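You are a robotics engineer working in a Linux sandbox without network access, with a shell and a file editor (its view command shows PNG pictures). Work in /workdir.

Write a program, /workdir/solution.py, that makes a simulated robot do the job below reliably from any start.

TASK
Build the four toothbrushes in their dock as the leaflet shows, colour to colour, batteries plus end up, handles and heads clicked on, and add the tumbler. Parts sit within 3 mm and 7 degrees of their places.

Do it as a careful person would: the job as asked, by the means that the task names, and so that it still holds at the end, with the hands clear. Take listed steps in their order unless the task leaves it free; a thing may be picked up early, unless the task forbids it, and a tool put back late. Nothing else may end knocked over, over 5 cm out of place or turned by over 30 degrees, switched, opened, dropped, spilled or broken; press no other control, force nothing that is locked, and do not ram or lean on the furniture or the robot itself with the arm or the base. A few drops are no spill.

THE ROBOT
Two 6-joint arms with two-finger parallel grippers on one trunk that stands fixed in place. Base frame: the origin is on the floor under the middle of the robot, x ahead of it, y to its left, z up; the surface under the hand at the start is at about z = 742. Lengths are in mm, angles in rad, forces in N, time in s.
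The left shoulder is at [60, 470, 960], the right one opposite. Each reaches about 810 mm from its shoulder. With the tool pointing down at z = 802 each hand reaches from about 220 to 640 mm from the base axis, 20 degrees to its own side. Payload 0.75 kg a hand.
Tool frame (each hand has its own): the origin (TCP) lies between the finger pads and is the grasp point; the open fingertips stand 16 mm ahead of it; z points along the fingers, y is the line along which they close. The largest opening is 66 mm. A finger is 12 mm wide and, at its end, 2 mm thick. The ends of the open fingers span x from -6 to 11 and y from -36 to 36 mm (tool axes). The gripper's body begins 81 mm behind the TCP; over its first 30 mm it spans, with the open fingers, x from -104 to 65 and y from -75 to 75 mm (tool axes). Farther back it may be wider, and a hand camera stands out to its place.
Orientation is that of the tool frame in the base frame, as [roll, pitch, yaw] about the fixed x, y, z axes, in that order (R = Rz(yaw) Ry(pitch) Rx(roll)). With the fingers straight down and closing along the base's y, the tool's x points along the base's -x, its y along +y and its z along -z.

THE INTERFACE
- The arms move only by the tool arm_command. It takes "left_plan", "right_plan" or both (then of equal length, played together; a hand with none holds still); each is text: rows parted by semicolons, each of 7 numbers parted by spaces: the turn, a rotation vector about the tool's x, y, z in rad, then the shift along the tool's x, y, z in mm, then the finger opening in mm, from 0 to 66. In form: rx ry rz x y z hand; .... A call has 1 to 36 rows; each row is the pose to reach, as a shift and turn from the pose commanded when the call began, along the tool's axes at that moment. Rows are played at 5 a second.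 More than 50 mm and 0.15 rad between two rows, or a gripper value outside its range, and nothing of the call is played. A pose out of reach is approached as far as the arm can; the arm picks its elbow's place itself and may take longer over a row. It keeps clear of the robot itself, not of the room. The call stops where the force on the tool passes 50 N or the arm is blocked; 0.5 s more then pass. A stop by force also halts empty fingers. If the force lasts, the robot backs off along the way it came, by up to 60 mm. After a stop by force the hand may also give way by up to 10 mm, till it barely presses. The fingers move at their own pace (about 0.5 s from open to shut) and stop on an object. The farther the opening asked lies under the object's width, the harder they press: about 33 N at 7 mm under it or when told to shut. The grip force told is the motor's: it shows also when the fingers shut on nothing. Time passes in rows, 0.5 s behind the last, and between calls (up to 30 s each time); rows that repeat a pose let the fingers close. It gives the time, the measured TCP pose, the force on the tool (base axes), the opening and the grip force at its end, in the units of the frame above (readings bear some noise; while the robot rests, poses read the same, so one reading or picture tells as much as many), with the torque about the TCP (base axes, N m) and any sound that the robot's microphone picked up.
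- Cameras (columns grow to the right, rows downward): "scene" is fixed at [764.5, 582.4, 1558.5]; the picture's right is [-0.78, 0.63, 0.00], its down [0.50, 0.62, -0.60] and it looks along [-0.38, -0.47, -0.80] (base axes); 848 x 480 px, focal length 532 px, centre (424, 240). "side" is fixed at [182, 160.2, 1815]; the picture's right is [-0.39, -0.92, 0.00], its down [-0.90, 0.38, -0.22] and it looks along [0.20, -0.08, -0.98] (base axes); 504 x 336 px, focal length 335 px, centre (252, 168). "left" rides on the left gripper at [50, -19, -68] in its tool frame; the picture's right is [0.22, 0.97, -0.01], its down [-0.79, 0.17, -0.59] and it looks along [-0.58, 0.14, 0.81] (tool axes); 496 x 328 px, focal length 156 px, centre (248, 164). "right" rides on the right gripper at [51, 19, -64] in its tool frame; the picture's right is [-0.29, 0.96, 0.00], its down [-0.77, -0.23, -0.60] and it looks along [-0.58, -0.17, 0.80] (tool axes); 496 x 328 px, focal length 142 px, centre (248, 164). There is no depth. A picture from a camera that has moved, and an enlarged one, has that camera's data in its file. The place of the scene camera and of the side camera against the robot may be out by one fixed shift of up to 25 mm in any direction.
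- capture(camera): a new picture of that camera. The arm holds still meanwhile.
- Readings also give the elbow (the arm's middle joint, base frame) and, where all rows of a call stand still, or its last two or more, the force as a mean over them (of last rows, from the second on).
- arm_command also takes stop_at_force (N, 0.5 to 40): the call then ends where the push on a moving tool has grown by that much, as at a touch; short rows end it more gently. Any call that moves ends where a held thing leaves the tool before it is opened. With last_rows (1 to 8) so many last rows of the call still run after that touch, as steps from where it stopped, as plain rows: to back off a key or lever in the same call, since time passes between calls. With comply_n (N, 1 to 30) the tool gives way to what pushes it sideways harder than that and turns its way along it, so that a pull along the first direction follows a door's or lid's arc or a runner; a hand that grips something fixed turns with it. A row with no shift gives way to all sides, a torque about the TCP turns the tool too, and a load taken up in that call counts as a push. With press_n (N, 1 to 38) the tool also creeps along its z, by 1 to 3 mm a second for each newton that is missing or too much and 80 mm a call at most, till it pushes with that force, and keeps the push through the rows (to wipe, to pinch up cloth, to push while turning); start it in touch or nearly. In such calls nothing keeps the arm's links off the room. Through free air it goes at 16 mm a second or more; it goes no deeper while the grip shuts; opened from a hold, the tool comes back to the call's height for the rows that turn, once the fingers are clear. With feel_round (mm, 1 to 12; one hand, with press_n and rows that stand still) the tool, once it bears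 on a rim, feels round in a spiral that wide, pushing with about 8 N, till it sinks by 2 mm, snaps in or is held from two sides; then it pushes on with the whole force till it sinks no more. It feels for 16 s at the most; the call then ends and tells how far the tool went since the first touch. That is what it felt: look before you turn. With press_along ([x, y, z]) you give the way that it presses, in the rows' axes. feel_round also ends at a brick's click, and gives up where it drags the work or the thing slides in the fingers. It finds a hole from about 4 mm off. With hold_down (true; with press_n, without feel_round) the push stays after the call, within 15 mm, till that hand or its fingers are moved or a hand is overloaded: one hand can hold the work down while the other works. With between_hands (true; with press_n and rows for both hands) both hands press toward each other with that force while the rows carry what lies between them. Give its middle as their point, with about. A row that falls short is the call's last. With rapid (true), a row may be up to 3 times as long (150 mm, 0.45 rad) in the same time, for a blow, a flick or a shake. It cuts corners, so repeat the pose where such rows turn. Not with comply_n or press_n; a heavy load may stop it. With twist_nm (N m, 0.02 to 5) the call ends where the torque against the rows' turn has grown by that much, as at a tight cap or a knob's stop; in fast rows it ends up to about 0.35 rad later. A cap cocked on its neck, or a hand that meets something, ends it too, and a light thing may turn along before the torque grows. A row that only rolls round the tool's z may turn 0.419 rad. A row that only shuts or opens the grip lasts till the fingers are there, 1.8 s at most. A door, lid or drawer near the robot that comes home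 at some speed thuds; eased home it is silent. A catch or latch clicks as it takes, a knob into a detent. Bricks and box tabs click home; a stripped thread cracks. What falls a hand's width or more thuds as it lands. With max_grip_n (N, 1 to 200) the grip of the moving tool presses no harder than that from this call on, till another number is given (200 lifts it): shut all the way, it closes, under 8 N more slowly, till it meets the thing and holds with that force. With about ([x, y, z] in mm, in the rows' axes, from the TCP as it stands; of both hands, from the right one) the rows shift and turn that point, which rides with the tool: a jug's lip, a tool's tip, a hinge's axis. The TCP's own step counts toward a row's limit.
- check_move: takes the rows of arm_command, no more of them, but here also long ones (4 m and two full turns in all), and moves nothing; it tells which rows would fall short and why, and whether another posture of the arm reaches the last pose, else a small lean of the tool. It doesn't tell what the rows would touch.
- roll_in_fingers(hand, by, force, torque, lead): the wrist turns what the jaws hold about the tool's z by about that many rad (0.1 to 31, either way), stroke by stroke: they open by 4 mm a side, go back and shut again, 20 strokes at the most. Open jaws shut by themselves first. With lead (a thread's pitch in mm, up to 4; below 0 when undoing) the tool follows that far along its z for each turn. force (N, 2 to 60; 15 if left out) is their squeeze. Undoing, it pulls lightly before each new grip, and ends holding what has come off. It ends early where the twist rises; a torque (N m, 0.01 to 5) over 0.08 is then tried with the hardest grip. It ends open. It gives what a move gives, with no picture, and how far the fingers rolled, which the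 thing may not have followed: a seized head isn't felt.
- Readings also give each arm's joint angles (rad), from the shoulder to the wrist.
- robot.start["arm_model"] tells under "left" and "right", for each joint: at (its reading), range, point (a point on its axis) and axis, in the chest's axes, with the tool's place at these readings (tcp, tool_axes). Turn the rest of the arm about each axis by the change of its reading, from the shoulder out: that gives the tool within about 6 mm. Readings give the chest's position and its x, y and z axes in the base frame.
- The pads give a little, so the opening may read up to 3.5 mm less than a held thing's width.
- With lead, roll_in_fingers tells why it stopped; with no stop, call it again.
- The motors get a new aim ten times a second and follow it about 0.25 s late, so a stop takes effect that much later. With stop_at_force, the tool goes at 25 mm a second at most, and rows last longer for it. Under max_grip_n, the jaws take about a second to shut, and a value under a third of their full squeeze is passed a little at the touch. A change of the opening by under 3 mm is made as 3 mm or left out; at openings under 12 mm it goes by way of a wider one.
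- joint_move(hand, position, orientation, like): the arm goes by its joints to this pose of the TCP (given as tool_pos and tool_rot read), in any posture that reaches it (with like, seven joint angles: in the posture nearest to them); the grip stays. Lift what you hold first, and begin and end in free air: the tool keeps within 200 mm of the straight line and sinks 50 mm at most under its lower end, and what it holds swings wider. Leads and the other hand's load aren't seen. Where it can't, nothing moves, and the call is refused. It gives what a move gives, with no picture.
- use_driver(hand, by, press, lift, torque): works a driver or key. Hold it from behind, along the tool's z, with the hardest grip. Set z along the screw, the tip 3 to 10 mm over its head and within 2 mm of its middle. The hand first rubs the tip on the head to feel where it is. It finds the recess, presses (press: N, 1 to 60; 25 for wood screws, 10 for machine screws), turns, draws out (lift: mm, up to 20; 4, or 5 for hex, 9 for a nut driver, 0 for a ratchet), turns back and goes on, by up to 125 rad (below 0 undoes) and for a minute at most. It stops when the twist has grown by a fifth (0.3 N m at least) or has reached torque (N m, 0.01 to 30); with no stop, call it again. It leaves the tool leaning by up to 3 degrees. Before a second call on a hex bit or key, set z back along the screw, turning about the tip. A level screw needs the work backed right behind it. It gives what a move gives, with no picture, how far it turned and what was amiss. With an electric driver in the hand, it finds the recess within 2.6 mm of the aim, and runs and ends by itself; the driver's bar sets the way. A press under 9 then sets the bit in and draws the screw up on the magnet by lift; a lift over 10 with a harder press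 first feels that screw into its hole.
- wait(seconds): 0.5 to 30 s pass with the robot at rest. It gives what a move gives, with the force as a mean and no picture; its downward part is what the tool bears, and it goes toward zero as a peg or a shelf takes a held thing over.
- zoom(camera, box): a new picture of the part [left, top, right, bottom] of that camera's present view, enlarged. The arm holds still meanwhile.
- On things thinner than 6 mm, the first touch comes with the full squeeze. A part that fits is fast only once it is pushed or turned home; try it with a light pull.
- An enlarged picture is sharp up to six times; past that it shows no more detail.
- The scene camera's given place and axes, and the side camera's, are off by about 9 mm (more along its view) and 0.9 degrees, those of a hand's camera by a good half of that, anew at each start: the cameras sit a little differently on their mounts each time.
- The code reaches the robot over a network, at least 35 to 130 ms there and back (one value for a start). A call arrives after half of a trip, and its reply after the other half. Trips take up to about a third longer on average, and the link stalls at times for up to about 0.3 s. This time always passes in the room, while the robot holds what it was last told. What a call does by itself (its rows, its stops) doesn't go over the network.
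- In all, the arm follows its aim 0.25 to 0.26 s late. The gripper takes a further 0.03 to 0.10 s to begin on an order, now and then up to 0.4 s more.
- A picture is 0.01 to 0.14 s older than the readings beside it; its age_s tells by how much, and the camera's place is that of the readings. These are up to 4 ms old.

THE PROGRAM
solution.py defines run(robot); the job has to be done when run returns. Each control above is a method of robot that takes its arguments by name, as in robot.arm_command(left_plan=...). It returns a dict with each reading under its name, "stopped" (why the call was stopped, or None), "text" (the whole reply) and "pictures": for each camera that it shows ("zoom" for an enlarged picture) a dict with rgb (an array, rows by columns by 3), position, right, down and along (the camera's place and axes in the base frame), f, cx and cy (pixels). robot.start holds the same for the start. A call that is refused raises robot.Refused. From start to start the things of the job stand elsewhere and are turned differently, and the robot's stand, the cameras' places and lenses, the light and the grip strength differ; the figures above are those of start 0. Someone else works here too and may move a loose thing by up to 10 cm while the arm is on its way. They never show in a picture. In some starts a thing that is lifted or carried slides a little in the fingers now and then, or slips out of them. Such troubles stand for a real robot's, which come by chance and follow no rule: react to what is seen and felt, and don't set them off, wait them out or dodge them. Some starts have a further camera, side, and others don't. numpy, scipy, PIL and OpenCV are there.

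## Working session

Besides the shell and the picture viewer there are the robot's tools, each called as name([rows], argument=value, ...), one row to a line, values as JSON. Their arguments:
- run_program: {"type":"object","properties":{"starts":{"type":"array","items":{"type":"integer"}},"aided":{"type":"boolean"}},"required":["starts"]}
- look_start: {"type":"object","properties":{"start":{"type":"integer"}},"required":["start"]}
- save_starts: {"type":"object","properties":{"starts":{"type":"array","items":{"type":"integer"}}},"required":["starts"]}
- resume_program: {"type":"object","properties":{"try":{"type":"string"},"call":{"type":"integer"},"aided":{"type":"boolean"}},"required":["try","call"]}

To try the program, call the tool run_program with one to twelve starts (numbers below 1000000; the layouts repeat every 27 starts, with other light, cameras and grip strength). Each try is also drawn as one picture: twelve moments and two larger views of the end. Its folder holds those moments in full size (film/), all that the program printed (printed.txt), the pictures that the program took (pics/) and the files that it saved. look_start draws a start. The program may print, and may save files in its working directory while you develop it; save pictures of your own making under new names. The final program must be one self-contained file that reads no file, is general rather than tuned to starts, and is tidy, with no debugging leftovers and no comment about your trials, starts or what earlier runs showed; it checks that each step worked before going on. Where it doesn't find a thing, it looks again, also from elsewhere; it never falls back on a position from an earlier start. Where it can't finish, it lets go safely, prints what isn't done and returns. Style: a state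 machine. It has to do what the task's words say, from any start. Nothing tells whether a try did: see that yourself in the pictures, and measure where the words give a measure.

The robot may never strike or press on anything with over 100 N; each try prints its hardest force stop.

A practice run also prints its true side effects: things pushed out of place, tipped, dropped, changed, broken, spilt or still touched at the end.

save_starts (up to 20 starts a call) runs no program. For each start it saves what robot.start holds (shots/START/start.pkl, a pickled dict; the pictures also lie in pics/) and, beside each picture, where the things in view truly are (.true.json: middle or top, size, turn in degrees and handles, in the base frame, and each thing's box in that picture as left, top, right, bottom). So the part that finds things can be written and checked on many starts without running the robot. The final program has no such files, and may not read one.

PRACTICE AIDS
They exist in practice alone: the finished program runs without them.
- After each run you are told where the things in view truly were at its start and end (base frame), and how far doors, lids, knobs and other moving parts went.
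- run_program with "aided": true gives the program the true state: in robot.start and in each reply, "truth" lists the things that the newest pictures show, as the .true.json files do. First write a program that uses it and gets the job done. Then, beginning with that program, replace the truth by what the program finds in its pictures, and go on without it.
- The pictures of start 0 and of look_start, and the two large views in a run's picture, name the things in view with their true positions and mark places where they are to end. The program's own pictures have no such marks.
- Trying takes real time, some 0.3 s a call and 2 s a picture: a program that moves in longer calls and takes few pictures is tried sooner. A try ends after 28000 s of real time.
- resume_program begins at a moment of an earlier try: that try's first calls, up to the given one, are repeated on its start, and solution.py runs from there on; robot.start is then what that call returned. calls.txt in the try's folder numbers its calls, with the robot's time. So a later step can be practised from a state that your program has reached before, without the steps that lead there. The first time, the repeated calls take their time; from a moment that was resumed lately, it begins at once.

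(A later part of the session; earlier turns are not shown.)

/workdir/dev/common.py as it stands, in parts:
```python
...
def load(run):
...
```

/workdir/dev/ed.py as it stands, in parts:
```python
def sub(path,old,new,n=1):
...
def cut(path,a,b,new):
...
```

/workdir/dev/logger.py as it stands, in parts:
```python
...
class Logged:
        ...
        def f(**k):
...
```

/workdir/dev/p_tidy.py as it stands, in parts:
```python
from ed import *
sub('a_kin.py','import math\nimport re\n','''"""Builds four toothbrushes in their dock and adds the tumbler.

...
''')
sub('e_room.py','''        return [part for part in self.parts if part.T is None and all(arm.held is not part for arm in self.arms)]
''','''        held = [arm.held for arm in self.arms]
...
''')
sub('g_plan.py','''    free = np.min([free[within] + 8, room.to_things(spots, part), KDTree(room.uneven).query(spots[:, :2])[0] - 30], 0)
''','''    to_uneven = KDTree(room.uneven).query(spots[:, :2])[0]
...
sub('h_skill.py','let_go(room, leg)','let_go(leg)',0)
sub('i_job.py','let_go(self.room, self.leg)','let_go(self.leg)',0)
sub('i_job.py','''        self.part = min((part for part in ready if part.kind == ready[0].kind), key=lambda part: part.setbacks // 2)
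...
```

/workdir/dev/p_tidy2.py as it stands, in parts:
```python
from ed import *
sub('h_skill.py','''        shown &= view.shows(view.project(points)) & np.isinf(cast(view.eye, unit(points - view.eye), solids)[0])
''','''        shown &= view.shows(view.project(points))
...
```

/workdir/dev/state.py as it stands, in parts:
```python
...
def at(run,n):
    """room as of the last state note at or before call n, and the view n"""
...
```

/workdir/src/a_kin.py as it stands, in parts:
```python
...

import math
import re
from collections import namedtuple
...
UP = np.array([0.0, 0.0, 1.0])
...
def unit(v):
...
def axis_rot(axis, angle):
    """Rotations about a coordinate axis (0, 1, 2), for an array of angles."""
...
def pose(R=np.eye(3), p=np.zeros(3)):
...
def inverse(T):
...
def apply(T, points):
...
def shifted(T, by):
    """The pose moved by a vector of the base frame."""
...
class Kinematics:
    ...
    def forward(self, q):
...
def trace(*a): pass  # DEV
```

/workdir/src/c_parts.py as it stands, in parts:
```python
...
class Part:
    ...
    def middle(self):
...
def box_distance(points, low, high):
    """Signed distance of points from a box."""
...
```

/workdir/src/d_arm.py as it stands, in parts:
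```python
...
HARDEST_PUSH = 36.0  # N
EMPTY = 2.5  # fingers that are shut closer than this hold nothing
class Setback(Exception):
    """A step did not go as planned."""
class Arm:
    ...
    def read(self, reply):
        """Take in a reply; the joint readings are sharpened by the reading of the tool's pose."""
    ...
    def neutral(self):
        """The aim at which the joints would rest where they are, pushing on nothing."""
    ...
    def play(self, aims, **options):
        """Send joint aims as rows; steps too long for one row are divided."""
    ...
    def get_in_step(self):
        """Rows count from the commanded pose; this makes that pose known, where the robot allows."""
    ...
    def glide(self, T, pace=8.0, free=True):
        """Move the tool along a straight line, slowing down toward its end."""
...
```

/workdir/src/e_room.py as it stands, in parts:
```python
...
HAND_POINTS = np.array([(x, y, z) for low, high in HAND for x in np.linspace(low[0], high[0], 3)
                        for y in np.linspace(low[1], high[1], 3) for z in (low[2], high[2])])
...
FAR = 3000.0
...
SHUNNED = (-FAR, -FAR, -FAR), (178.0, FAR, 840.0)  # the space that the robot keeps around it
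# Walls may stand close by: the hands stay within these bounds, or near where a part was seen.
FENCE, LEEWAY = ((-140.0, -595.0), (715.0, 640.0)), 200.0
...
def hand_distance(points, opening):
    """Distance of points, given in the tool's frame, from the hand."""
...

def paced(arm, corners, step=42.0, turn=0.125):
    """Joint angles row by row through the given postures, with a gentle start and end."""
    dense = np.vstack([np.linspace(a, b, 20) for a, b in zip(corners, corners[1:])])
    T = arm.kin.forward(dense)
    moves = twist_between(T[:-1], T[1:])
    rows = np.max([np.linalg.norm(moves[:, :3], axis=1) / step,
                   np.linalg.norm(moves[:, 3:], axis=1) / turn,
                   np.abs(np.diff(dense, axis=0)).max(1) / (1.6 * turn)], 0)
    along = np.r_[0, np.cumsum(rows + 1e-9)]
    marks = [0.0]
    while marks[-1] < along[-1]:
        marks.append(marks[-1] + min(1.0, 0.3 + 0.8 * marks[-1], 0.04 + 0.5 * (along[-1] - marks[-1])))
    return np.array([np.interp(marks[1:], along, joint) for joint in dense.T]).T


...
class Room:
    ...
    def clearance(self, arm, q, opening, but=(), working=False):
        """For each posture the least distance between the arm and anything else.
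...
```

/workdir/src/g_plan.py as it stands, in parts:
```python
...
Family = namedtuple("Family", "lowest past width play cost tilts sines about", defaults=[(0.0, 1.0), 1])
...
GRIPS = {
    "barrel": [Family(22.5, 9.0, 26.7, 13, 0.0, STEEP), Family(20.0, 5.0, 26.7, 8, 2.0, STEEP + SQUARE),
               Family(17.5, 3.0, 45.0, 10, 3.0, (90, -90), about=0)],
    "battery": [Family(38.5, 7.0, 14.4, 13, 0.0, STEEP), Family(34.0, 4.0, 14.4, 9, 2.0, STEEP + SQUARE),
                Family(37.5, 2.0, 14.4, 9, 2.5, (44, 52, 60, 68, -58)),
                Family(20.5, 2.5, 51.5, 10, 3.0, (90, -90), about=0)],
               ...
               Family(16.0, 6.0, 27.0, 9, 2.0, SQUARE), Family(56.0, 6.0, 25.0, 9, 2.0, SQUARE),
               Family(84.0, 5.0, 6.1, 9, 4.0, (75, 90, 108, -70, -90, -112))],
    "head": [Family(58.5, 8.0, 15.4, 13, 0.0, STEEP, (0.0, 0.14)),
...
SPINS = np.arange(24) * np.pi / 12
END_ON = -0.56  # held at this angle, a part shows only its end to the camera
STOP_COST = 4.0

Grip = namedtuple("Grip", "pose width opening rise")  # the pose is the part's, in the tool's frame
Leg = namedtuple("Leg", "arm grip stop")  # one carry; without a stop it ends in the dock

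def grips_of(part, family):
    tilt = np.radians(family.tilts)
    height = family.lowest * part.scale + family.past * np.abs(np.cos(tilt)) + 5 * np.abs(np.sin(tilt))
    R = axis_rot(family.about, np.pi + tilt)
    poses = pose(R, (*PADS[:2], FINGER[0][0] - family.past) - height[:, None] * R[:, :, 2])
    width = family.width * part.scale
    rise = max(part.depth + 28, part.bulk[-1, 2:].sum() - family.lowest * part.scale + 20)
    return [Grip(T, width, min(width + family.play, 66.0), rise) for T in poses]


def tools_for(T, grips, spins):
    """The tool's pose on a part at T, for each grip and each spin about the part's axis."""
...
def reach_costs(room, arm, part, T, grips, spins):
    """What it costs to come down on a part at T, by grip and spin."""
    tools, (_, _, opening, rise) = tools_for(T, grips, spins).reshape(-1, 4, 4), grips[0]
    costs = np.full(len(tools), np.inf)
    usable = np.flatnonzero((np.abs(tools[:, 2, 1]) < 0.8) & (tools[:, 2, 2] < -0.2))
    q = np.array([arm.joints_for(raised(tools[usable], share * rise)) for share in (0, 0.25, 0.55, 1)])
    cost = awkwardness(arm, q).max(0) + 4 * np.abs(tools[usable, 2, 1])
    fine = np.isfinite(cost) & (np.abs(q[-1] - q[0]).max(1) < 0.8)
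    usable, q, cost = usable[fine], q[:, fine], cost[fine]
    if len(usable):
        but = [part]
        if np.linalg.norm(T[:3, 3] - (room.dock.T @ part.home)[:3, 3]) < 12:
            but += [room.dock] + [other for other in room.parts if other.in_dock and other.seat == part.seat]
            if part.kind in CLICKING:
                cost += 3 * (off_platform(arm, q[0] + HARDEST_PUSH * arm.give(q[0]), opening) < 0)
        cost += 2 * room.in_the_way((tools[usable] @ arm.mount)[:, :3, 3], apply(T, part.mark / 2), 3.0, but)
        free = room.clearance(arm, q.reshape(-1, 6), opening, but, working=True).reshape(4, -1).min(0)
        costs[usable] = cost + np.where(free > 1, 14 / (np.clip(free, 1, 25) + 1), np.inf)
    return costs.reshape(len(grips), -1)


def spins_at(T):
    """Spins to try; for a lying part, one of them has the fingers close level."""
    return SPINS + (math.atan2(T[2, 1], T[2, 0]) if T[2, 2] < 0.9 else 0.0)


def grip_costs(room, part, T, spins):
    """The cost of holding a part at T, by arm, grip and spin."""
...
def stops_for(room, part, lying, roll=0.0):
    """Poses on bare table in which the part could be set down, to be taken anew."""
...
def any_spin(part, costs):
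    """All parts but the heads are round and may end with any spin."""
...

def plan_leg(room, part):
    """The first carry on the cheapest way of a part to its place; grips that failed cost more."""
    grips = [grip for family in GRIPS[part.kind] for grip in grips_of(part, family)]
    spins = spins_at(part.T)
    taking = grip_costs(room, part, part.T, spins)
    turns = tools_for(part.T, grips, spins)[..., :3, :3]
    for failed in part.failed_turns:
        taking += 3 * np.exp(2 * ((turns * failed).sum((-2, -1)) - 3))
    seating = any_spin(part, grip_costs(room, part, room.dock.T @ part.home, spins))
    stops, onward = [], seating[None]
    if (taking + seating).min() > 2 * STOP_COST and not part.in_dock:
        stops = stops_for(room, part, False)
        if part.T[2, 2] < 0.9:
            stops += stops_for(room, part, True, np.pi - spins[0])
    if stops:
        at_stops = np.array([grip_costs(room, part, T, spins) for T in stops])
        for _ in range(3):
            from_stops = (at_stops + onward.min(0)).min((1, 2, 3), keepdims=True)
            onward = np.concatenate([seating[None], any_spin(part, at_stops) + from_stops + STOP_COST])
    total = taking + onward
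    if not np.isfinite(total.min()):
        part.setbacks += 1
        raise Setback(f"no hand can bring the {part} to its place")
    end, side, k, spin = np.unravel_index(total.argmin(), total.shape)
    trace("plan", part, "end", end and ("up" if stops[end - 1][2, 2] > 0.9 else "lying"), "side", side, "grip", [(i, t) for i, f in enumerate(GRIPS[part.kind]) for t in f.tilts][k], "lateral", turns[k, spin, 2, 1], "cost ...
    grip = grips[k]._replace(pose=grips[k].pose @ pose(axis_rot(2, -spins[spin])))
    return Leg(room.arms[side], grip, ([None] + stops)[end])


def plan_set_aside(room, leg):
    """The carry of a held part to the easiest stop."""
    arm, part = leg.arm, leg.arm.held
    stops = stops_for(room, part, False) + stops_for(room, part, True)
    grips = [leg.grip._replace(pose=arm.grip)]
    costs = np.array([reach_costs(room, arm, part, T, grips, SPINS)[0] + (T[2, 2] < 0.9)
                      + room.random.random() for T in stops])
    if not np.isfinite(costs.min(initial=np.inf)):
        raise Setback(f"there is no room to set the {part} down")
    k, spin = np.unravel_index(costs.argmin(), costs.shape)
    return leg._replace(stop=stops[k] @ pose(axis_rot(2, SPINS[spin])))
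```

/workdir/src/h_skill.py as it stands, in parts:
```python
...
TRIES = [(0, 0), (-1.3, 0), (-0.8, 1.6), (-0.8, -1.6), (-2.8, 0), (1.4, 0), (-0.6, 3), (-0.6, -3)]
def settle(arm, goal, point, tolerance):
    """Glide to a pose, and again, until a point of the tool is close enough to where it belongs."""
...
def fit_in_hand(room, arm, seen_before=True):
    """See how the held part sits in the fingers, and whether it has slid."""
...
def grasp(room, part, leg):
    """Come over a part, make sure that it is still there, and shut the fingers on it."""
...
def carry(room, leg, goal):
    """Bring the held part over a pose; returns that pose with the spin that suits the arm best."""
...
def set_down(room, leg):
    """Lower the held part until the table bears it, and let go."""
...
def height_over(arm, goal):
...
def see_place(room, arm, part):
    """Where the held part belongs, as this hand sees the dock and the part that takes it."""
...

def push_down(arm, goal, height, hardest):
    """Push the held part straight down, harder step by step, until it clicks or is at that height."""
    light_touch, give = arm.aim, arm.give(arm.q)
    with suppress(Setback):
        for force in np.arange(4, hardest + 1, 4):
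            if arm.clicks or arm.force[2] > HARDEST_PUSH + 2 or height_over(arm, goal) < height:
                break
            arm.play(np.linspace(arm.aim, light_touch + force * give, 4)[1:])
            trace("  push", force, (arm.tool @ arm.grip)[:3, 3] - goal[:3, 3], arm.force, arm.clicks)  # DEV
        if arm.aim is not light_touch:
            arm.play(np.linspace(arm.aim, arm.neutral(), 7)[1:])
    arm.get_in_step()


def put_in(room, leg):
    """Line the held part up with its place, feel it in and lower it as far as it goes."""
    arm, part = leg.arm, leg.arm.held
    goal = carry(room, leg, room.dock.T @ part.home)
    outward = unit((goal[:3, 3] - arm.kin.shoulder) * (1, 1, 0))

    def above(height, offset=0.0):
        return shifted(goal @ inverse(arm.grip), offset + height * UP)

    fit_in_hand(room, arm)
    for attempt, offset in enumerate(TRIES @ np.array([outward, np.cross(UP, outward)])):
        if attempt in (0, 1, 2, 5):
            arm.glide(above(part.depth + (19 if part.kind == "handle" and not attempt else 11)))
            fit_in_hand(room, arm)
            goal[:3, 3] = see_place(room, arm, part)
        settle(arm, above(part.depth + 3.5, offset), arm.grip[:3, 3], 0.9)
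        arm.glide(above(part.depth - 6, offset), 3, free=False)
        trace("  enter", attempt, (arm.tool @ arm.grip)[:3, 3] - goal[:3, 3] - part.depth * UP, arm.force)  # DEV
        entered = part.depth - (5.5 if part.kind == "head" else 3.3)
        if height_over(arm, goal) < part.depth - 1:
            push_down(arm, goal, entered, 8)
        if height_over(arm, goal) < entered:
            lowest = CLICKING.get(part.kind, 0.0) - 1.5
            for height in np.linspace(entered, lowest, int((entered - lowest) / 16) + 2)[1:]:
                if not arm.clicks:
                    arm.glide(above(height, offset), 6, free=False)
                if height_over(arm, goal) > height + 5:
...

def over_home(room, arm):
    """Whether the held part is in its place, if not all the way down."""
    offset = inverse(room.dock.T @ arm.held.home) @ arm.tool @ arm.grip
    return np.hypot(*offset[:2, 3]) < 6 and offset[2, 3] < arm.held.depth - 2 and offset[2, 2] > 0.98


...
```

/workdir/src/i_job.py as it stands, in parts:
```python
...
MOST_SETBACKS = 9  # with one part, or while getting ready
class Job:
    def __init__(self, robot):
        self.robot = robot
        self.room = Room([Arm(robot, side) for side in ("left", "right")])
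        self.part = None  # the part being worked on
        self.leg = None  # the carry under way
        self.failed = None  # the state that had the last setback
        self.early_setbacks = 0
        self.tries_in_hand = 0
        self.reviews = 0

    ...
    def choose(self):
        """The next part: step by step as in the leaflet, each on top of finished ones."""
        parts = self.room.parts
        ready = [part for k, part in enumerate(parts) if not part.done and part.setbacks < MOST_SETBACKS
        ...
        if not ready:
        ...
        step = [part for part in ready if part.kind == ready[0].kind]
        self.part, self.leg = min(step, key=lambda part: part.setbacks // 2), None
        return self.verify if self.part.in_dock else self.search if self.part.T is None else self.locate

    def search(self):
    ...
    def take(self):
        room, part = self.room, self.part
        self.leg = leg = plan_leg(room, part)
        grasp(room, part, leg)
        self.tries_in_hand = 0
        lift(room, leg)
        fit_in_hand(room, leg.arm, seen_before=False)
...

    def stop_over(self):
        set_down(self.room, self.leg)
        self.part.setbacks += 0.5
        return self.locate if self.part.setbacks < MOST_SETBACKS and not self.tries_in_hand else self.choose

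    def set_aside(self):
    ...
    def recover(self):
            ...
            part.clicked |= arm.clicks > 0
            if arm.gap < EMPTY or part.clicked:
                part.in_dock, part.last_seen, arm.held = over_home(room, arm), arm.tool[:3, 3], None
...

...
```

```bash
cd /workdir/dev && cat > p_fix1.py <<'EOF'
from ed import *
# entering
cut('h_skill.py','def push_down(','def over_home(','''def push_down(arm, goal, height, hardest):
    """Push the held part straight down, harder step by step; tells if it clicked or got that low."""
    light_touch, give, lowest = arm.aim, arm.give(arm.q), height_over(arm, goal)
    with suppress(Setback):
        for force in np.arange(4, hardest + 1, 4):
            if arm.clicks or lowest < height or arm.force[2] > HARDEST_PUSH + 2:
                break
            arm.play(np.linspace(arm.aim, light_touch + force * give, 4)[1:])
            lowest = height_over(arm, goal)
            trace("  push", force, (arm.tool @ arm.grip)[:3, 3] - goal[:3, 3], arm.force, arm.clicks)  # DEV
        if arm.aim is not light_touch:
            arm.play(np.linspace(arm.aim, arm.neutral(), 7)[1:])
    arm.get_in_step()
    return arm.clicks > 0 or lowest < height


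def put_in(room, leg):
    """Line the held part up with its place, feel it in and lower it as far as it goes.

    A part that has caught on its host may bring it along, so it is lifted only a little.
    """
    arm, part = leg.arm, leg.arm.held
    goal = carry(room, leg, room.dock.T @ part.home)
    outward = unit((goal[:3, 3] - arm.kin.shoulder) * (1, 1, 0))
    entered, caught = part.depth - (5.5 if part.kind == "head" else 3.3), False

    def above(height, offset=0.0):
        return shifted(goal @ inverse(arm.grip), offset + height * UP)

    fit_in_hand(room, arm)
    for attempt, offset in enumerate(TRIES @ np.array([outward, np.cross(UP, outward)])):
        if caught:
            arm.glide(above(part.depth + 3.5))
            fit_in_hand(room, arm)
        elif attempt in (0, 1, 2, 5):
            arm.glide(above(part.depth + (19 if part.kind == "handle" and not attempt else 11)))
            fit_in_hand(room, arm)
            goal[:3, 3] = see_place(room, arm, part)
        settle(arm, above(part.depth + (1.5 if caught else 3.5), offset), arm.grip[:3, 3], 0.9)
        arm.glide(above(part.depth - 6, offset), 3, free=False)
        trace("  enter", attempt, (arm.tool @ arm.grip)[:3, 3] - goal[:3, 3] - part.depth * UP, arm.force)  # DEV
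        begun = height_over(arm, goal) < part.depth - 1 or arm.clicks
        if begun and push_down(arm, goal, entered, 8 if attempt < 2 else 12):
            break
        caught = begun and part.kind in HOSTS
    else:
        raise Setback(f"the {part} does not go in")
    lowest = CLICKING.get(part.kind, 0.0) - 1.5
    for height in np.linspace(entered, lowest, int((entered - lowest) / 16) + 2)[1:]:
        if not arm.clicks:
            arm.glide(above(height, offset), 6, free=False)
        if height_over(arm, goal) > height + 5:
            break
    trace("  down", (arm.tool @ arm.grip)[:3, 3] - goal[:3, 3], arm.force)  # DEV
    return goal


''')
sub('i_job.py','if arm.gap < EMPTY or part.clicked:','if arm.gap < EMPTY or part.clicked or over_home(room, arm):')
# near the arm's base
sub('e_room.py','''# Walls may stand''','''NEAR_BASE = (-FAR, -110.0, -FAR), (115.0, 110.0, -25.0)  # from a shoulder; the robot may shy there too
# Walls may stand''')
sub('e_room.py','''def paced(''','''def near_base(arm, q):
    """How deep the hand reaches into the space around the base of its arm."""
    points = apply(arm.kin.forward(q), HAND_POINTS) - arm.kin.shoulder
    return np.maximum(-box_distance(points, *NEAR_BASE).min(1), 0)


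def paced(''')
sub('g_plan.py','''        free = room.clearance(arm, q.reshape(-1, 6), opening''','''        cost += 0.3 * near_base(arm, q[0])
        free = room.clearance(arm, q.reshape(-1, 6), opening''')
# shallow grip, finer spins, making room
sub('g_plan.py','''               Family(84.0, 5.0, 6.1, 9, 4.0, (75, 90, 108, -70, -90, -112))],''',
'''               Family(84.0, 5.0, 6.1, 9, 4.0, (75, 90, 108, -70, -90, -112)),
               Family(38.0, 1.0, 26.5, 6, 3.0, (60, 75, 90, 105, -60, -75, -90, -105))],''')
sub('g_plan.py','''Grip = namedtuple("Grip", "pose width opening rise")  # the pose is the part's, in the tool's frame
''','''# The pose is the part's, in the tool's frame. A grip that is not firm only serves as far as a stop.
Grip = namedtuple("Grip", "pose width opening rise firm")
''')
sub('g_plan.py','66.0), rise) for T in poses]','66.0), rise, family.past >= 2) for T in poses]')
sub('g_plan.py','''    """Spins to try; for a lying part, one of them has the fingers close level."""
    return SPINS + (math.atan2(T[2, 1], T[2, 0]) if T[2, 2] < 0.9 else 0.0)
''','''    """Spins to try; for a lying part, the first has the fingers close level."""
    return np.r_[SPINS, LEANS, LEANS + np.pi] + math.atan2(T[2, 1], T[2, 0]) if T[2, 2] < 0.9 else SPINS
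''')
sub('g_plan.py','''END_ON =''','''LEANS = np.radians([-22.5, -7.5, 7.5, 22.5])
END_ON =''')
cut('g_plan.py','def plan_leg(','def plan_set_aside(','''def plan_leg(room, part, away_from=None):
    """The first carry on the cheapest way of a part to its place; None if there is no way.

    Grips that failed cost more. If a spot is to be cleared, the carry ends at a stop far from it.
    """
    grips = [grip for family in GRIPS[part.kind] for grip in grips_of(part, family)]
    spins = spins_at(part.T)
    taking = grip_costs(room, part, part.T, spins)
    if not np.isfinite(taking.min()):
        return None
    turns = tools_for(part.T, grips, spins)[..., :3, :3]
    for failed in part.failed_turns:
        taking += 3 * np.exp(2 * ((turns * failed).sum((-2, -1)) - 3))
    seating = any_spin(part, grip_costs(room, part, room.dock.T @ part.home, spins))
    seating = np.where([[grip.firm] for grip in grips], seating, np.inf)
    stops, onward = [], seating[None]
    if ((taking + seating).min() > 2 * STOP_COST or away_from is not None) and not part.in_dock:
        stops = stops_for(room, part, False)
        if part.T[2, 2] < 0.9:
            stops += stops_for(room, part, True, np.pi - spins[0])
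    if stops:
        at_stops = np.array([grip_costs(room, part, T, spins) for T in stops])
        for _ in range(3):
            from_stops = (at_stops + onward.min(0)).min((1, 2, 3), keepdims=True)
            onward = np.concatenate([seating[None], any_spin(part, at_stops) + from_stops + STOP_COST])
    total = taking + onward
    if away_from is not None:
        total[[True] + [np.linalg.norm(T[:3, 3] - away_from) < 240 for T in stops]] = np.inf
    if not np.isfinite(total.min()):
        return None
    end, side, k, spin = np.unravel_index(total.argmin(), total.shape)
    trace("plan", part, "end", end and ("up" if stops[end - 1][2, 2] > 0.9 else "lying"), "side", side, "grip", [(i, t) for i, f in enumerate(GRIPS[part.kind]) for t in f.tilts][k], "lateral", turns[k, spin, 2, 1], "cost", total.min(), taking[side, k, spin], "direct", (taking + seating).min())  # DEV
    grip = grips[k]._replace(pose=grips[k].pose @ pose(axis_rot(2, -spins[spin])))
    return Leg(room.arms[side], grip, ([None] + stops)[end])


def blocker_of(room, part):
    """The loose part that is most in the way of the hand that would take this one, if any."""
    loose = [other for other in room.parts if other is not part and other.T is not None and not other.in_dock]
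    emptied = copy.copy(room)
    emptied.parts = [other for other in room.parts if other not in loose]
    leg = plan_leg(emptied, part)

    def gap(other):
        middles = apply(leg.grip.pose @ inverse(part.T) @ other.T, other.bulk[:, :3])
        return (hand_distance(middles, leg.grip.opening) - other.bulk[:, 3]).min()

    return min(loose, key=gap, default=None) if leg else None


''')
sub('a_kin.py','import math\n','import copy\nimport math\n')
sub('i_job.py','''        self.failed = None ''','''        self.clearing = None  # the spot that this part has to make room around
        self.failed = None ''')
sub('i_job.py','''        self.part, self.leg = min(step, key=lambda part: part.setbacks // 2), None
''','''        self.part = min(step, key=lambda part: part.setbacks // 2)
        self.leg = self.clearing = None
''')
sub('i_job.py','''        self.leg = leg = plan_leg(room, part)
        grasp(room, part, leg)
''','''        self.leg = leg = plan_leg(room, part, self.clearing)
        if not leg:
            return self.make_room
        grasp(room, part, leg)
''')
sub('i_job.py','''    def stop_over(self):
        set_down(self.room, self.leg)
        self.part.setbacks += 0.5
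        return self.locate if self.part.setbacks < MOST_SETBACKS and not self.tries_in_hand else self.choose
''','''    def make_room(self):
        """No hand gets at the part. Once its fellows are gone, move what is still in the way."""
        part = self.part
        part.setbacks += 1
        blocker = blocker_of(self.room, part) if part.setbacks > 2 and self.clearing is None else None
        if not blocker:
            raise Setback(f"no hand can bring the {part} to its place")
        self.part, self.clearing = blocker, part.middle()
        return self.locate

    def stop_over(self):
        set_down(self.room, self.leg)
        self.part.setbacks += 0.5
        planned = self.clearing is None and not self.tries_in_hand
        return self.locate if planned and self.part.setbacks < MOST_SETBACKS else self.choose
''')
sub('i_job.py','''        self.leg = leg = plan_leg(room, part)
        home =''','''        self.leg = leg = plan_leg(room, part)
        if not leg:
            return self.make_room
        home =''')
EOF
python p_fix1.py && cd .. && python dev/build.py final && python dev/arity.py | grep -v "eye\|top" ; awk 'length>110' solution.py; cd dev; cat > an77.py <<'EOF'
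from an74 import *
import time
g_plan.trace=print
cases=pickle.load(open('../v/keep_handle.pkl','rb'))+pickle.load(open('../v/keep_barrel.pkl','rb'))+[('021_start18',493,None)]
for run,n,T in cases:
    room,_=at(run,n+1); p=room.part
    if T is not None: p.T=T
    t=time.time(); leg=plan_leg(room,p); print(run,n,p,p.middle().round(),bool(leg),'' if leg else blocker_of(room,p),round(time.time()-t,1))
import re
t=open('../runs/021_start16/trace.txt').read(); n=int(re.search(r'\[(\d+)\] STATE take purple barrel',t)[1])
room,_=at('021_start16',n+1); p=room.part; p.T=pose(p=(603,-36,room.table)); print(plan_leg(room,p)); b=blocker_of(room,p); leg=plan_leg(room,b,p.middle()); print(b,leg.stop[:3,3]); b.T=leg.stop; print(bool(plan_leg(room,p)))
EOF
python an77.py
```

```text
checkedTraceback (most recent call last):
  File "/workdir/dev/an77.py", line 8, in <module>
    t=time.time(); leg=plan_leg(room,p); print(run,n,p,p.middle().round(),bool(leg),'' if leg else blocker_of(room,p),round(time.time()-t,1))
                       ~~~~~~~~^^^^^^^^
  File "/workdir/src/g_plan.py", line 125, in plan_leg
    taking = grip_costs(room, part, part.T, spins)
  File "/workdir/src/g_plan.py", line 93, in grip_costs
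    tables.append([reach_costs(room, arm, part, T, grips, spins) + own for arm in room.arms])
                   ~~~~~~~~~~~^^^^^^^^^^^^^^^^^^^^^^^^^^^^^^^^^^
  File "/workdir/src/g_plan.py", line 59, in reach_costs
    tools, (_, _, opening, rise) = tools_for(T, grips, spins).reshape(-1, 4, 4), grips[0]
           ^^^^^^^^^^^^^^^^^^^^^
ValueError: too many values to unpack (expected 4)
```

```bash
cd /workdir && ls && wc -l src/*.py && cat src/g_plan.py
```

```text
dev
pics
runs
shots
solution.py
src
start0
tr.py
v
   168 src/a_kin.py
   356 src/b_vision.py
   163 src/c_parts.py
   189 src/d_arm.py
   328 src/e_room.py
   431 src/f_find.py
   178 src/g_plan.py
   253 src/h_skill.py
   247 src/i_job.py
  2313 total
from f_find import *  # DEV


# ----------------------------------------------------------------------------
# Choosing a hand, a grip and, where no grip suits both ends, a stop on the way
# ----------------------------------------------------------------------------

# A family of grips: the height on the part down to which the fingertips go, how far they reach
# past its axis, its width there, how much wider the fingers open, a cost, the angles between
# the fingers and its axis, the range of |sin| of the angle between its y and the tool's, and
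# the tool's axis about which it is tilted (about x, it is held by its ends).
Family = namedtuple("Family", "lowest past width play cost tilts sines about", defaults=[(0.0, 1.0), 1])
STEEP = (0, 12, 24, 36, 48, 56, 64, -15, -30, -48, -58)
SQUARE = (45, 60, 75, 90, 105, 120, 132, 140, -40, -48, -60, -75, -90, -112)
FLAT = (45, 52, 60, 68, 76)
GRIPS = {
    "barrel": [Family(22.5, 9.0, 26.7, 13, 0.0, STEEP), Family(20.0, 5.0, 26.7, 8, 2.0, STEEP + SQUARE),
               Family(17.5, 3.0, 45.0, 10, 3.0, (90, -90), about=0)],
    "battery": [Family(38.5, 7.0, 14.4, 13, 0.0, STEEP), Family(34.0, 4.0, 14.4, 9, 2.0, STEEP + SQUARE),
                Family(37.5, 2.0, 14.4, 9, 2.5, (44, 52, 60, 68, -58)),
                Family(20.5, 2.5, 51.5, 10, 3.0, (90, -90), about=0)],
    "handle": [Family(36.0, 8.0, 26.5, 13, 0.0, (0, 15, 30, -20) + FLAT + SQUARE[3:]),
               Family(36.0, 4.5, 26.5, 7, 1.5, FLAT + SQUARE[3:]),
               Family(16.0, 6.0, 27.0, 9, 2.0, SQUARE), Family(56.0, 6.0, 25.0, 9, 2.0, SQUARE),
               Family(84.0, 5.0, 6.1, 9, 4.0, (75, 90, 108, -70, -90, -112)),
               Family(38.0, 1.0, 26.5, 6, 3.0, (60, 75, 90, 105, -60, -75, -90, -105))],
    "head": [Family(58.5, 8.0, 15.4, 13, 0.0, STEEP, (0.0, 0.14)),
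             Family(8.0, 5.0, 14.0, 16, 6.0, STEEP + SQUARE[2:], (0.7, 1.0)),
             Family(36.0, 3.0, 10.0, 20, 4.0, (52, 60, 68, 76, 90, -60, -90))],
    "tumbler": [Family(56.0, 12.0, 54.5, 12, 0.0, STEEP), Family(40.0, 8.0, 52.0, 12, 2.0, STEEP + SQUARE)],
}
SPINS = np.arange(24) * np.pi / 12
LEANS = np.radians([-22.5, -7.5, 7.5, 22.5])
END_ON = -0.56  # held at this angle, a part shows only its end to the camera
STOP_COST = 4.0

# The pose is the part's, in the tool's frame. A grip that is not firm only serves as far as a stop.
Grip = namedtuple("Grip", "pose width opening rise firm")
Leg = namedtuple("Leg", "arm grip stop")  # one carry; without a stop it ends in the dock


def grips_of(part, family):
    tilt = np.radians(family.tilts)
    height = family.lowest * part.scale + family.past * np.abs(np.cos(tilt)) + 5 * np.abs(np.sin(tilt))
    R = axis_rot(family.about, np.pi + tilt)
    poses = pose(R, (*PADS[:2], FINGER[0][0] - family.past) - height[:, None] * R[:, :, 2])
    width = family.width * part.scale
    rise = max(part.depth + 28, part.bulk[-1, 2:].sum() - family.lowest * part.scale + 20)
    return [Grip(T, width, min(width + family.play, 66.0), rise, family.past >= 2) for T in poses]


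def tools_for(T, grips, spins):
    """The tool's pose on a part at T, for each grip and each spin about the part's axis."""
    return T @ pose(axis_rot(2, spins)) @ inverse(np.array([grip.pose for grip in grips]))[:, None]


def reach_costs(room, arm, part, T, grips, spins):
    """What it costs to come down on a part at T, by grip and spin."""
    tools, (_, _, opening, rise) = tools_for(T, grips, spins).reshape(-1, 4, 4), grips[0]
    costs = np.full(len(tools), np.inf)
    usable = np.flatnonzero((np.abs(tools[:, 2, 1]) < 0.8) & (tools[:, 2, 2] < -0.2))
    q = np.array([arm.joints_for(raised(tools[usable], share * rise)) for share in (0, 0.25, 0.55, 1)])
    cost = awkwardness(arm, q).max(0) + 4 * np.abs(tools[usable, 2, 1])
    fine = np.isfinite(cost) & (np.abs(q[-1] - q[0]).max(1) < 0.8)
    usable, q, cost = usable[fine], q[:, fine], cost[fine]
    if len(usable):
        but = [part]
        if np.linalg.norm(T[:3, 3] - (room.dock.T @ part.home)[:3, 3]) < 12:
            but += [room.dock] + [other for other in room.parts if other.in_dock and other.seat == part.seat]
            if part.kind in CLICKING:
                cost += 3 * (off_platform(arm, q[0] + HARDEST_PUSH * arm.give(q[0]), opening) < 0)
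        cost += 2 * room.in_the_way((tools[usable] @ arm.mount)[:, :3, 3], apply(T, part.mark / 2), 3.0, but)
        cost += 0.3 * near_base(arm, q[0])
        free = room.clearance(arm, q.reshape(-1, 6), opening, but, working=True).reshape(4, -1).min(0)
        costs[usable] = cost + np.where(free > 1, 14 / (np.clip(free, 1, 25) + 1), np.inf)
    return costs.reshape(len(grips), -1)


def spins_at(T):
    """Spins to try; for a lying part, the first has the fingers close level."""
    return np.r_[SPINS, LEANS, LEANS + np.pi] + math.atan2(T[2, 1], T[2, 0]) if T[2, 2] < 0.9 else SPINS


def grip_costs(room, part, T, spins):
    """The cost of holding a part at T, by arm, grip and spin."""
    tables = []
    for family in GRIPS[part.kind]:
        grips, sines = grips_of(part, family), np.abs(np.sin(spins))
        tilts = np.radians(family.tilts)
        own = family.cost + 0.4 * (tilts - (0.9 if part.kind == "handle" else 0.3)) ** 2
        own += (1 if part.kind == "tumbler" else 6) * (np.abs(tilts - END_ON) < 0.4)
        own = np.where((sines >= family.sines[0]) & (sines <= family.sines[1]), own[:, None] / 2, np.inf)
        tables.append([reach_costs(room, arm, part, T, grips, spins) + own for arm in room.arms])
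    return np.concatenate(tables, axis=1)


def stops_for(room, part, lying, roll=0.0):
    """Poses on bare table in which the part could be set down, to be taken anew."""
    free = CELL * ndimage.distance_transform_edt(ndimage.uniform_filter(1.0 * room.bare, 3) > 0.7)
    within = (CELLS[..., 0] > 270) & (CELLS[..., 0] < 600) & (np.abs(CELLS[..., 1]) < 450)
    spots = np.c_[CELLS[within], np.full(within.sum(), room.table)]
    to_uneven = KDTree(room.uneven).query(spots[:, :2])[0]
    free = np.min([free[within] + 8, room.to_things(spots, part), to_uneven - 30], 0)
    headings = SPINS[::3] if lying or part.kind == "head" else (0.0,)
    stops = []
    while free.max() > (60 if lying else 25 + part.bulk[:, 3].max()) and len(stops) < 8 + 6 * len(headings):
        spot = spots[np.argmax(np.minimum(free, 75) - np.abs(spots[:, 1]) / 25)]
        free[np.linalg.norm(spots - spot, axis=1) < 90] = 0
        stops += [shifted(part.resting(lying, heading, 0.0, roll), spot) for heading in headings]
    return stops


def any_spin(part, costs):
    """All parts but the heads are round and may end with any spin."""
    return costs if part.kind == "head" else np.broadcast_to(costs.min(-1, keepdims=True), costs.shape)


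def plan_leg(room, part, away_from=None):
    """The first carry on the cheapest way of a part to its place; None if there is no way.

    Grips that failed cost more. If a spot is to be cleared, the carry ends at a stop far from it.
    """
    grips = [grip for family in GRIPS[part.kind] for grip in grips_of(part, family)]
    spins = spins_at(part.T)
    taking = grip_costs(room, part, part.T, spins)
    if not np.isfinite(taking.min()):
        return None
    turns = tools_for(part.T, grips, spins)[..., :3, :3]
    for failed in part.failed_turns:
        taking += 3 * np.exp(2 * ((turns * failed).sum((-2, -1)) - 3))
    seating = any_spin(part, grip_costs(room, part, room.dock.T @ part.home, spins))
    seating = np.where([[grip.firm] for grip in grips], seating, np.inf)
    stops, onward = [], seating[None]
    if ((taking + seating).min() > 2 * STOP_COST or away_from is not None) and not part.in_dock:
        stops = stops_for(room, part, False)
        if part.T[2, 2] < 0.9:
            stops += stops_for(room, part, True, np.pi - spins[0])
    if stops:
        at_stops = np.array([grip_costs(room, part, T, spins) for T in stops])
        for _ in range(3):
            from_stops = (at_stops + onward.min(0)).min((1, 2, 3), keepdims=True)
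            onward = np.concatenate([seating[None], any_spin(part, at_stops) + from_stops + STOP_COST])
    total = taking + onward
    if away_from is not None:
        total[[True] + [np.linalg.norm(T[:3, 3] - away_from) < 240 for T in stops]] = np.inf
    if not np.isfinite(total.min()):
        return None
    end, side, k, spin = np.unravel_index(total.argmin(), total.shape)
    trace("plan", part, "end", end and ("up" if stops[end - 1][2, 2] > 0.9 else "lying"), "side", side, "grip", [(i, t) for i, f in enumerate(GRIPS[part.kind]) for t in f.tilts][k], "lateral", turns[k, spin, 2, 1], "cost", total.min(), taking[side, k, spin], "direct", (taking + seating).min())  # DEV
    grip = grips[k]._replace(pose=grips[k].pose @ pose(axis_rot(2, -spins[spin])))
    return Leg(room.arms[side], grip, ([None] + stops)[end])


def blocker_of(room, part):
    """The loose part that is most in the way of the hand that would take this one, if any."""
    loose = [other for other in room.parts if other is not part and other.T is not None and not other.in_dock]
    emptied = copy.copy(room)
    emptied.parts = [other for other in room.parts if other not in loose]
    leg = plan_leg(emptied, part)

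    def gap(other):
        middles = apply(leg.grip.pose @ inverse(part.T) @ other.T, other.bulk[:, :3])
        return (hand_distance(middles, leg.grip.opening) - other.bulk[:, 3]).min()

    return min(loose, key=gap, default=None) if leg else None


def plan_set_aside(room, leg):
    """The carry of a held part to the easiest stop."""
    arm, part = leg.arm, leg.arm.held
    stops = stops_for(room, part, False) + stops_for(room, part, True)
    grips = [leg.grip._replace(pose=arm.grip)]
    costs = np.array([reach_costs(room, arm, part, T, grips, SPINS)[0] + (T[2, 2] < 0.9)
                      + room.random.random() for T in stops])
    if not np.isfinite(costs.min(initial=np.inf)):
        raise Setback(f"there is no room to set the {part} down")
    k, spin = np.unravel_index(costs.argmin(), costs.shape)
    return leg._replace(stop=stops[k] @ pose(axis_rot(2, SPINS[spin])))
```

```bash
cd /workdir && cat src/h_skill.py
```

```text
from g_plan import *  # DEV


# ----------------------------------------------------------------------------
# Handling: taking, carrying, setting down, putting in and pushing home
# ----------------------------------------------------------------------------

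# Where a part is tried, in mm from where its place was seen: away from the shoulder, and sideways.
# A part that is lowered onto a rim slides away from the shoulder, so most tries begin short.
TRIES = [(0, 0), (-1.3, 0), (-0.8, 1.6), (-0.8, -1.6), (-2.8, 0), (1.4, 0), (-0.6, 3), (-0.6, -3)]


def settle(arm, goal, point, tolerance):
    """Glide to a pose, and again, until a point of the tool is close enough to where it belongs."""
    for _ in range(5):
        arm.glide(goal)
        miss = apply(arm.tool, point) - apply(goal, point)
        if np.linalg.norm(miss * (1, 1, 0.4)) < tolerance:
            break
    trace("  settle", _, miss)  # DEV


def fit_in_hand(room, arm, seen_before=True):
    """See how the held part sits in the fingers, and whether it has slid."""
    part, tool = arm.held, arm.tool
    if arm.gap < EMPTY:
        raise Setback(f"the {part} has slipped out")
    view = arm.look(part.spheres(tool @ arm.grip)[:, :3], part.bulk[:, 3].max() + 12)
    others, pads = room.others(part), pose(p=PADS)

    def fit(slide=0.0, swing=0.0, freedom=1.0):
        swung = pads @ pose(axis_rot(1, swing)) @ inverse(pads) @ arm.grip
        grip = shifted(swung, -slide * tool[2, :3] * (1, 0, 1))
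        prior = spread((3, 1, 3), (2, 5, 2), grip[:3, :3].T, apply(inverse(grip), pads[:3, 3]))
        return Fit([view], part.model, tool @ grip, prior / freedom ** 2, others, 5 * freedom)

    def merit(fit):
        """The farther a part seems to have moved, the more edges must speak for it."""
        moved = np.linalg.norm(part.spheres(fit.T) - part.spheres(tool @ arm.grip), axis=1).max()
        return fit.count * (1.3 - 0.3 / max(fit.share, 0.1)) - 7 * math.sqrt(moved)

    fits = [fit(), fit(freedom=0.01)] if seen_before else [fit()]
    if fits[-1].share < 0.7:
        fits += [fit(slide, swing) for slide in (0, 4, 9, -4) for swing in np.linspace(-0.9, 0.9, 11)]
    best = max(fits, key=merit)
    trace("  inhand", fits[seen_before].share, fits[seen_before].count, best.share, twist_between(tool @ arm.grip, best.T) * [1, 1, 1, 57, 57, 57], best.count, "gap", arm.gap)  # DEV
    if best.share >= 0.4:
        arm.grip = inverse(tool) @ best.T
    elif fits[0].edges:
        raise Setback(f"the {part} does not sit in the fingers as it should")


def grasp(room, part, leg):
    """Come over a part, make sure that it is still there, and shut the fingers on it."""
    arm, grip = leg.arm, leg.grip
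    room.engage(arm)
    arm.set_fingers(grip.opening)
    room.travel(arm, arm.joints_for(raised(part.T @ inverse(grip.pose), grip.rise)))
    sure, T = look_closely(room, arm, part, part.T, known=True)
    if sure is not None:
        moved = np.linalg.norm(apply(T, part.mark) - apply(part.T, part.mark))
        turned, part.T = gap_between(T, part.T)[1], T
        if sure < 0.45 or moved > 10 or turned > 0.3:
            raise Setback(f"the {part} is no longer where it was")
    goal = part.T @ inverse(grip.pose)
    part.failed_turns.append(goal[:3, :3])
    arm.glide(raised(goal, grip.rise - 12))
    settle(arm, goal, PADS, 1.2)
    arm.set_fingers(0, 15 if part.kind == "tumbler" else 200)
    trace("  shut", arm.gap, grip.width)  # DEV
    if not max(grip.width - 5, EMPTY) < arm.gap < grip.width + 0.8:
        raise Setback(f"the fingers did not close on the {part}")
    part.failed_turns.pop()
    arm.held, arm.grip, arm.clicks = part, grip.pose, 0
    part.T, part.in_dock = None, False


def lift(room, leg):
    """Lift a part that was just taken. One that stands on a peg may jam and bring its rack along."""
    arm, part, start = leg.arm, leg.arm.held, leg.arm.tool
    T = start @ arm.grip
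    foot = T[:3, 3]
    if T[2, 2] < 0.9 or foot[2] < room.table + 6:
        arm.glide(raised(start, leg.grip.rise), 10, free=False)
        return
    span = range(-40, 41, 2)
    around = foot + [(x, y, 0) for x in span for y in span if 12 < math.hypot(x, y) < 40]
    before = arm.look(around)
    pegs = np.array([*room.uneven, foot[:2]]) - foot[:2]
    inward = np.r_[unit(pegs[np.linalg.norm(pegs, axis=1) < 200].sum(0)), 0]
    lean = exp_rot(min(0.02 + 0.02 * part.setbacks, 0.07) * np.cross(UP, inward))
    leaning = pose(lean, foot - lean @ foot) @ start
    arm.glide(raised(leaning, 4), 3, free=False)
    arm.glide(raised(leaning, leg.grip.rise), 8, free=False)
    way = apply(arm.tool, arm.grip[:3, 3]) - foot
    after = arm.look(np.vstack([around, around + way]))
    places = [(before, around)] + [(after, around + share * way) for share in np.linspace(-0.1, 1.1, 13)]
    rgb = np.array([view.colours(view.project(points)[None])[0] for view, points in places])
    shown = np.ones(len(around), bool)
    for view, points in places:
        solids = room.others(part) + placed(part.model, view.T @ inverse(arm.mount) @ arm.grip)
        shown &= view.shows(view.project(points))
        shown &= np.isinf(cast(view.eye, unit(points - view.eye), solids)[0])
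    features = np.stack(colour_features(rgb[:, shown]), -1)
    changes = (features[1:] - features[0]).std(1).sum(1) if shown.sum() > 100 else np.zeros(1)
    trace("  rack", shown.sum(), changes * 100)  # DEV
    if changes.min() < 0.7 * changes[:3].min():
        arm.glide(start, 6, free=False)
        let_go(leg)
        raise Setback(f"the {part} sticks to its peg")


def carry(room, leg, goal):
    """Bring the held part over a pose; returns that pose with the spin that suits the arm best."""
    arm, part = leg.arm, leg.arm.held
    spins = np.zeros(1) if part.kind == "head" else np.r_[spins_at(goal), spins_at(goal) + np.pi / 24]
    costs = reach_costs(room, arm, part, goal, [leg.grip._replace(pose=arm.grip), leg.grip], spins)
    shift, turn = gap_between(arm.grip, leg.grip.pose)
    costs = np.minimum(costs[0], costs[1] + (10 if shift < 5 and turn < 0.07 else np.inf))
    trace("  carry", costs.min())  # DEV
    if not np.isfinite(costs.min()):
        raise Setback(f"the {part} cannot be brought there as it is held")
    goal = goal @ pose(axis_rot(2, spins[costs.argmin()]))
    room.travel(arm, arm.joints_for(raised(goal @ inverse(arm.grip), leg.grip.rise)))
    return goal


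def let_go(leg):
    arm, part = leg.arm, leg.arm.held
    part.T, arm.held = arm.tool @ arm.grip, None
    part.last_seen = part.middle()
    arm.set_fingers(leg.grip.opening)
    arm.glide(raised(arm.tool, leg.grip.rise), 10)


def set_down(room, leg):
    """Lower the held part until the table bears it, and let go."""
    arm, part = leg.arm, leg.arm.held
    goal = carry(room, leg, leg.stop)
    arm.glide(shifted(goal @ inverse(arm.grip), 24 * UP))
    fit_in_hand(room, arm)
    arm.glide(shifted(goal @ inverse(arm.grip), 6 * UP), 5)
    for depth in (2.5, 4.5, 7.0, 10.0, 13.0):
        arm.glide(shifted(goal @ inverse(arm.grip), -depth * UP), 3, free=False)
        trace("  lower", depth, height_over(arm, goal), arm.force)  # DEV
        if height_over(arm, goal) > 1.0 - depth:
            break
    height = height_over(arm, goal)
    if height > 5:
        room.uneven.append(goal[:2, 3])
        raise Setback(f"something is in the way of the {part}")
    let_go(leg)
    part.T = shifted(part.T, -height * UP)


def height_over(arm, goal):
    return (arm.tool @ arm.grip)[2, 3] - goal[2, 3]


def see_place(room, arm, part):
    """Where the held part belongs, as this hand sees the dock and the part that takes it."""
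    home = room.dock.T @ part.home
    view = arm.look(apply(home, [(0, 0, part.depth), (0, 0, 20 - part.home[2, 3])]), 45)
    model, others = room.assembly()
    fit = Fit([view], model, room.dock.T, spread((2, 2, 1), 0.4, about=part.home[:3, 3]), others, 6)
    place = apply(fit.T, part.home[:3, 3])
    trace("  dock", fit.share, fit.count, place - home[:3, 3])  # DEV
    if fit.edges and fit.share < 0.5:
        raise Setback("the dock does not look as it did")
    for host in room.parts:
        if host.seat == part.seat and host.kind == HOSTS.get(part.kind):
            mouth = apply(inverse(host.home) @ part.home, (0, 0, part.depth))
            fit = Fit([view], host.model, fit.T @ inverse(room.dock.T) @ host.T,
                      spread((1, 1, 0.3), 0.6), room.others(host), 3)
            trace("  host", fit.share, fit.count, apply(fit.T, mouth)[:2] - place[:2])  # DEV
            if fit.share > 0.5:
                place[:2] = apply(fit.T, mouth)[:2]
    return place


def push_down(arm, goal, height, hardest):
    """Push the held part straight down, harder step by step; tells if it clicked or got that low."""
    light_touch, give, lowest = arm.aim, arm.give(arm.q), height_over(arm, goal)
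    with suppress(Setback):
        for force in np.arange(4, hardest + 1, 4):
            if arm.clicks or lowest < height or arm.force[2] > HARDEST_PUSH + 2:
                break
            arm.play(np.linspace(arm.aim, light_touch + force * give, 4)[1:])
            lowest = height_over(arm, goal)
            trace("  push", force, (arm.tool @ arm.grip)[:3, 3] - goal[:3, 3], arm.force, arm.clicks)  # DEV
        if arm.aim is not light_touch:
            arm.play(np.linspace(arm.aim, arm.neutral(), 7)[1:])
    arm.get_in_step()
    return arm.clicks > 0 or lowest < height


def put_in(room, leg):
    """Line the held part up with its place, feel it in and lower it as far as it goes.

    A part that has caught on its host may bring it along, so it is lifted only a little.
    """
    arm, part = leg.arm, leg.arm.held
    goal = carry(room, leg, room.dock.T @ part.home)
    outward = unit((goal[:3, 3] - arm.kin.shoulder) * (1, 1, 0))
    entered, caught = part.depth - (5.5 if part.kind == "head" else 3.3), False

    def above(height, offset=0.0):
        return shifted(goal @ inverse(arm.grip), offset + height * UP)

    fit_in_hand(room, arm)
    for attempt, offset in enumerate(TRIES @ np.array([outward, np.cross(UP, outward)])):
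        if caught:
            arm.glide(above(part.depth + 3.5))
            fit_in_hand(room, arm)
        elif attempt in (0, 1, 2, 5):
            arm.glide(above(part.depth + (19 if part.kind == "handle" and not attempt else 11)))
            fit_in_hand(room, arm)
            goal[:3, 3] = see_place(room, arm, part)
        settle(arm, above(part.depth + (1.5 if caught else 3.5), offset), arm.grip[:3, 3], 0.9)
        arm.glide(above(part.depth - 6, offset), 3, free=False)
        trace("  enter", attempt, (arm.tool @ arm.grip)[:3, 3] - goal[:3, 3] - part.depth * UP, arm.force)  # DEV
        begun = height_over(arm, goal) < part.depth - 1 or arm.clicks
        if begun and push_down(arm, goal, entered, 8 if attempt < 2 else 12):
            break
        caught = begun and part.kind in HOSTS
    else:
        raise Setback(f"the {part} does not go in")
    lowest = CLICKING.get(part.kind, 0.0) - 1.5
    for height in np.linspace(entered, lowest, int((entered - lowest) / 16) + 2)[1:]:
        if not arm.clicks:
            arm.glide(above(height, offset), 6, free=False)
        if height_over(arm, goal) > height + 5:
            break
    trace("  down", (arm.tool @ arm.grip)[:3, 3] - goal[:3, 3], arm.force)  # DEV
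    return goal


def over_home(room, arm):
    """Whether the held part is in its place, if not all the way down."""
    offset = inverse(room.dock.T @ arm.held.home) @ arm.tool @ arm.grip
    return np.hypot(*offset[:2, 3]) < 6 and offset[2, 3] < arm.held.depth - 2 and offset[2, 2] > 0.98


def push_home(room, arm, goal):
    """Push the held part home; if it does not get there, see that it has not been pushed off."""
    part, clicking = arm.held, arm.held.kind in CLICKING
    push_down(arm, goal, -5 if clicking and not part.clicked else 1.5, HARDEST_PUSH if clicking else 12)
    part.clicked |= arm.clicks > 0
    if not (part.clicked if clicking else height_over(arm, goal) < 3):
        fit_in_hand(room, arm)
        if not over_home(room, arm):
            raise Setback(f"the {part} has come off")
    part.in_dock = True
```

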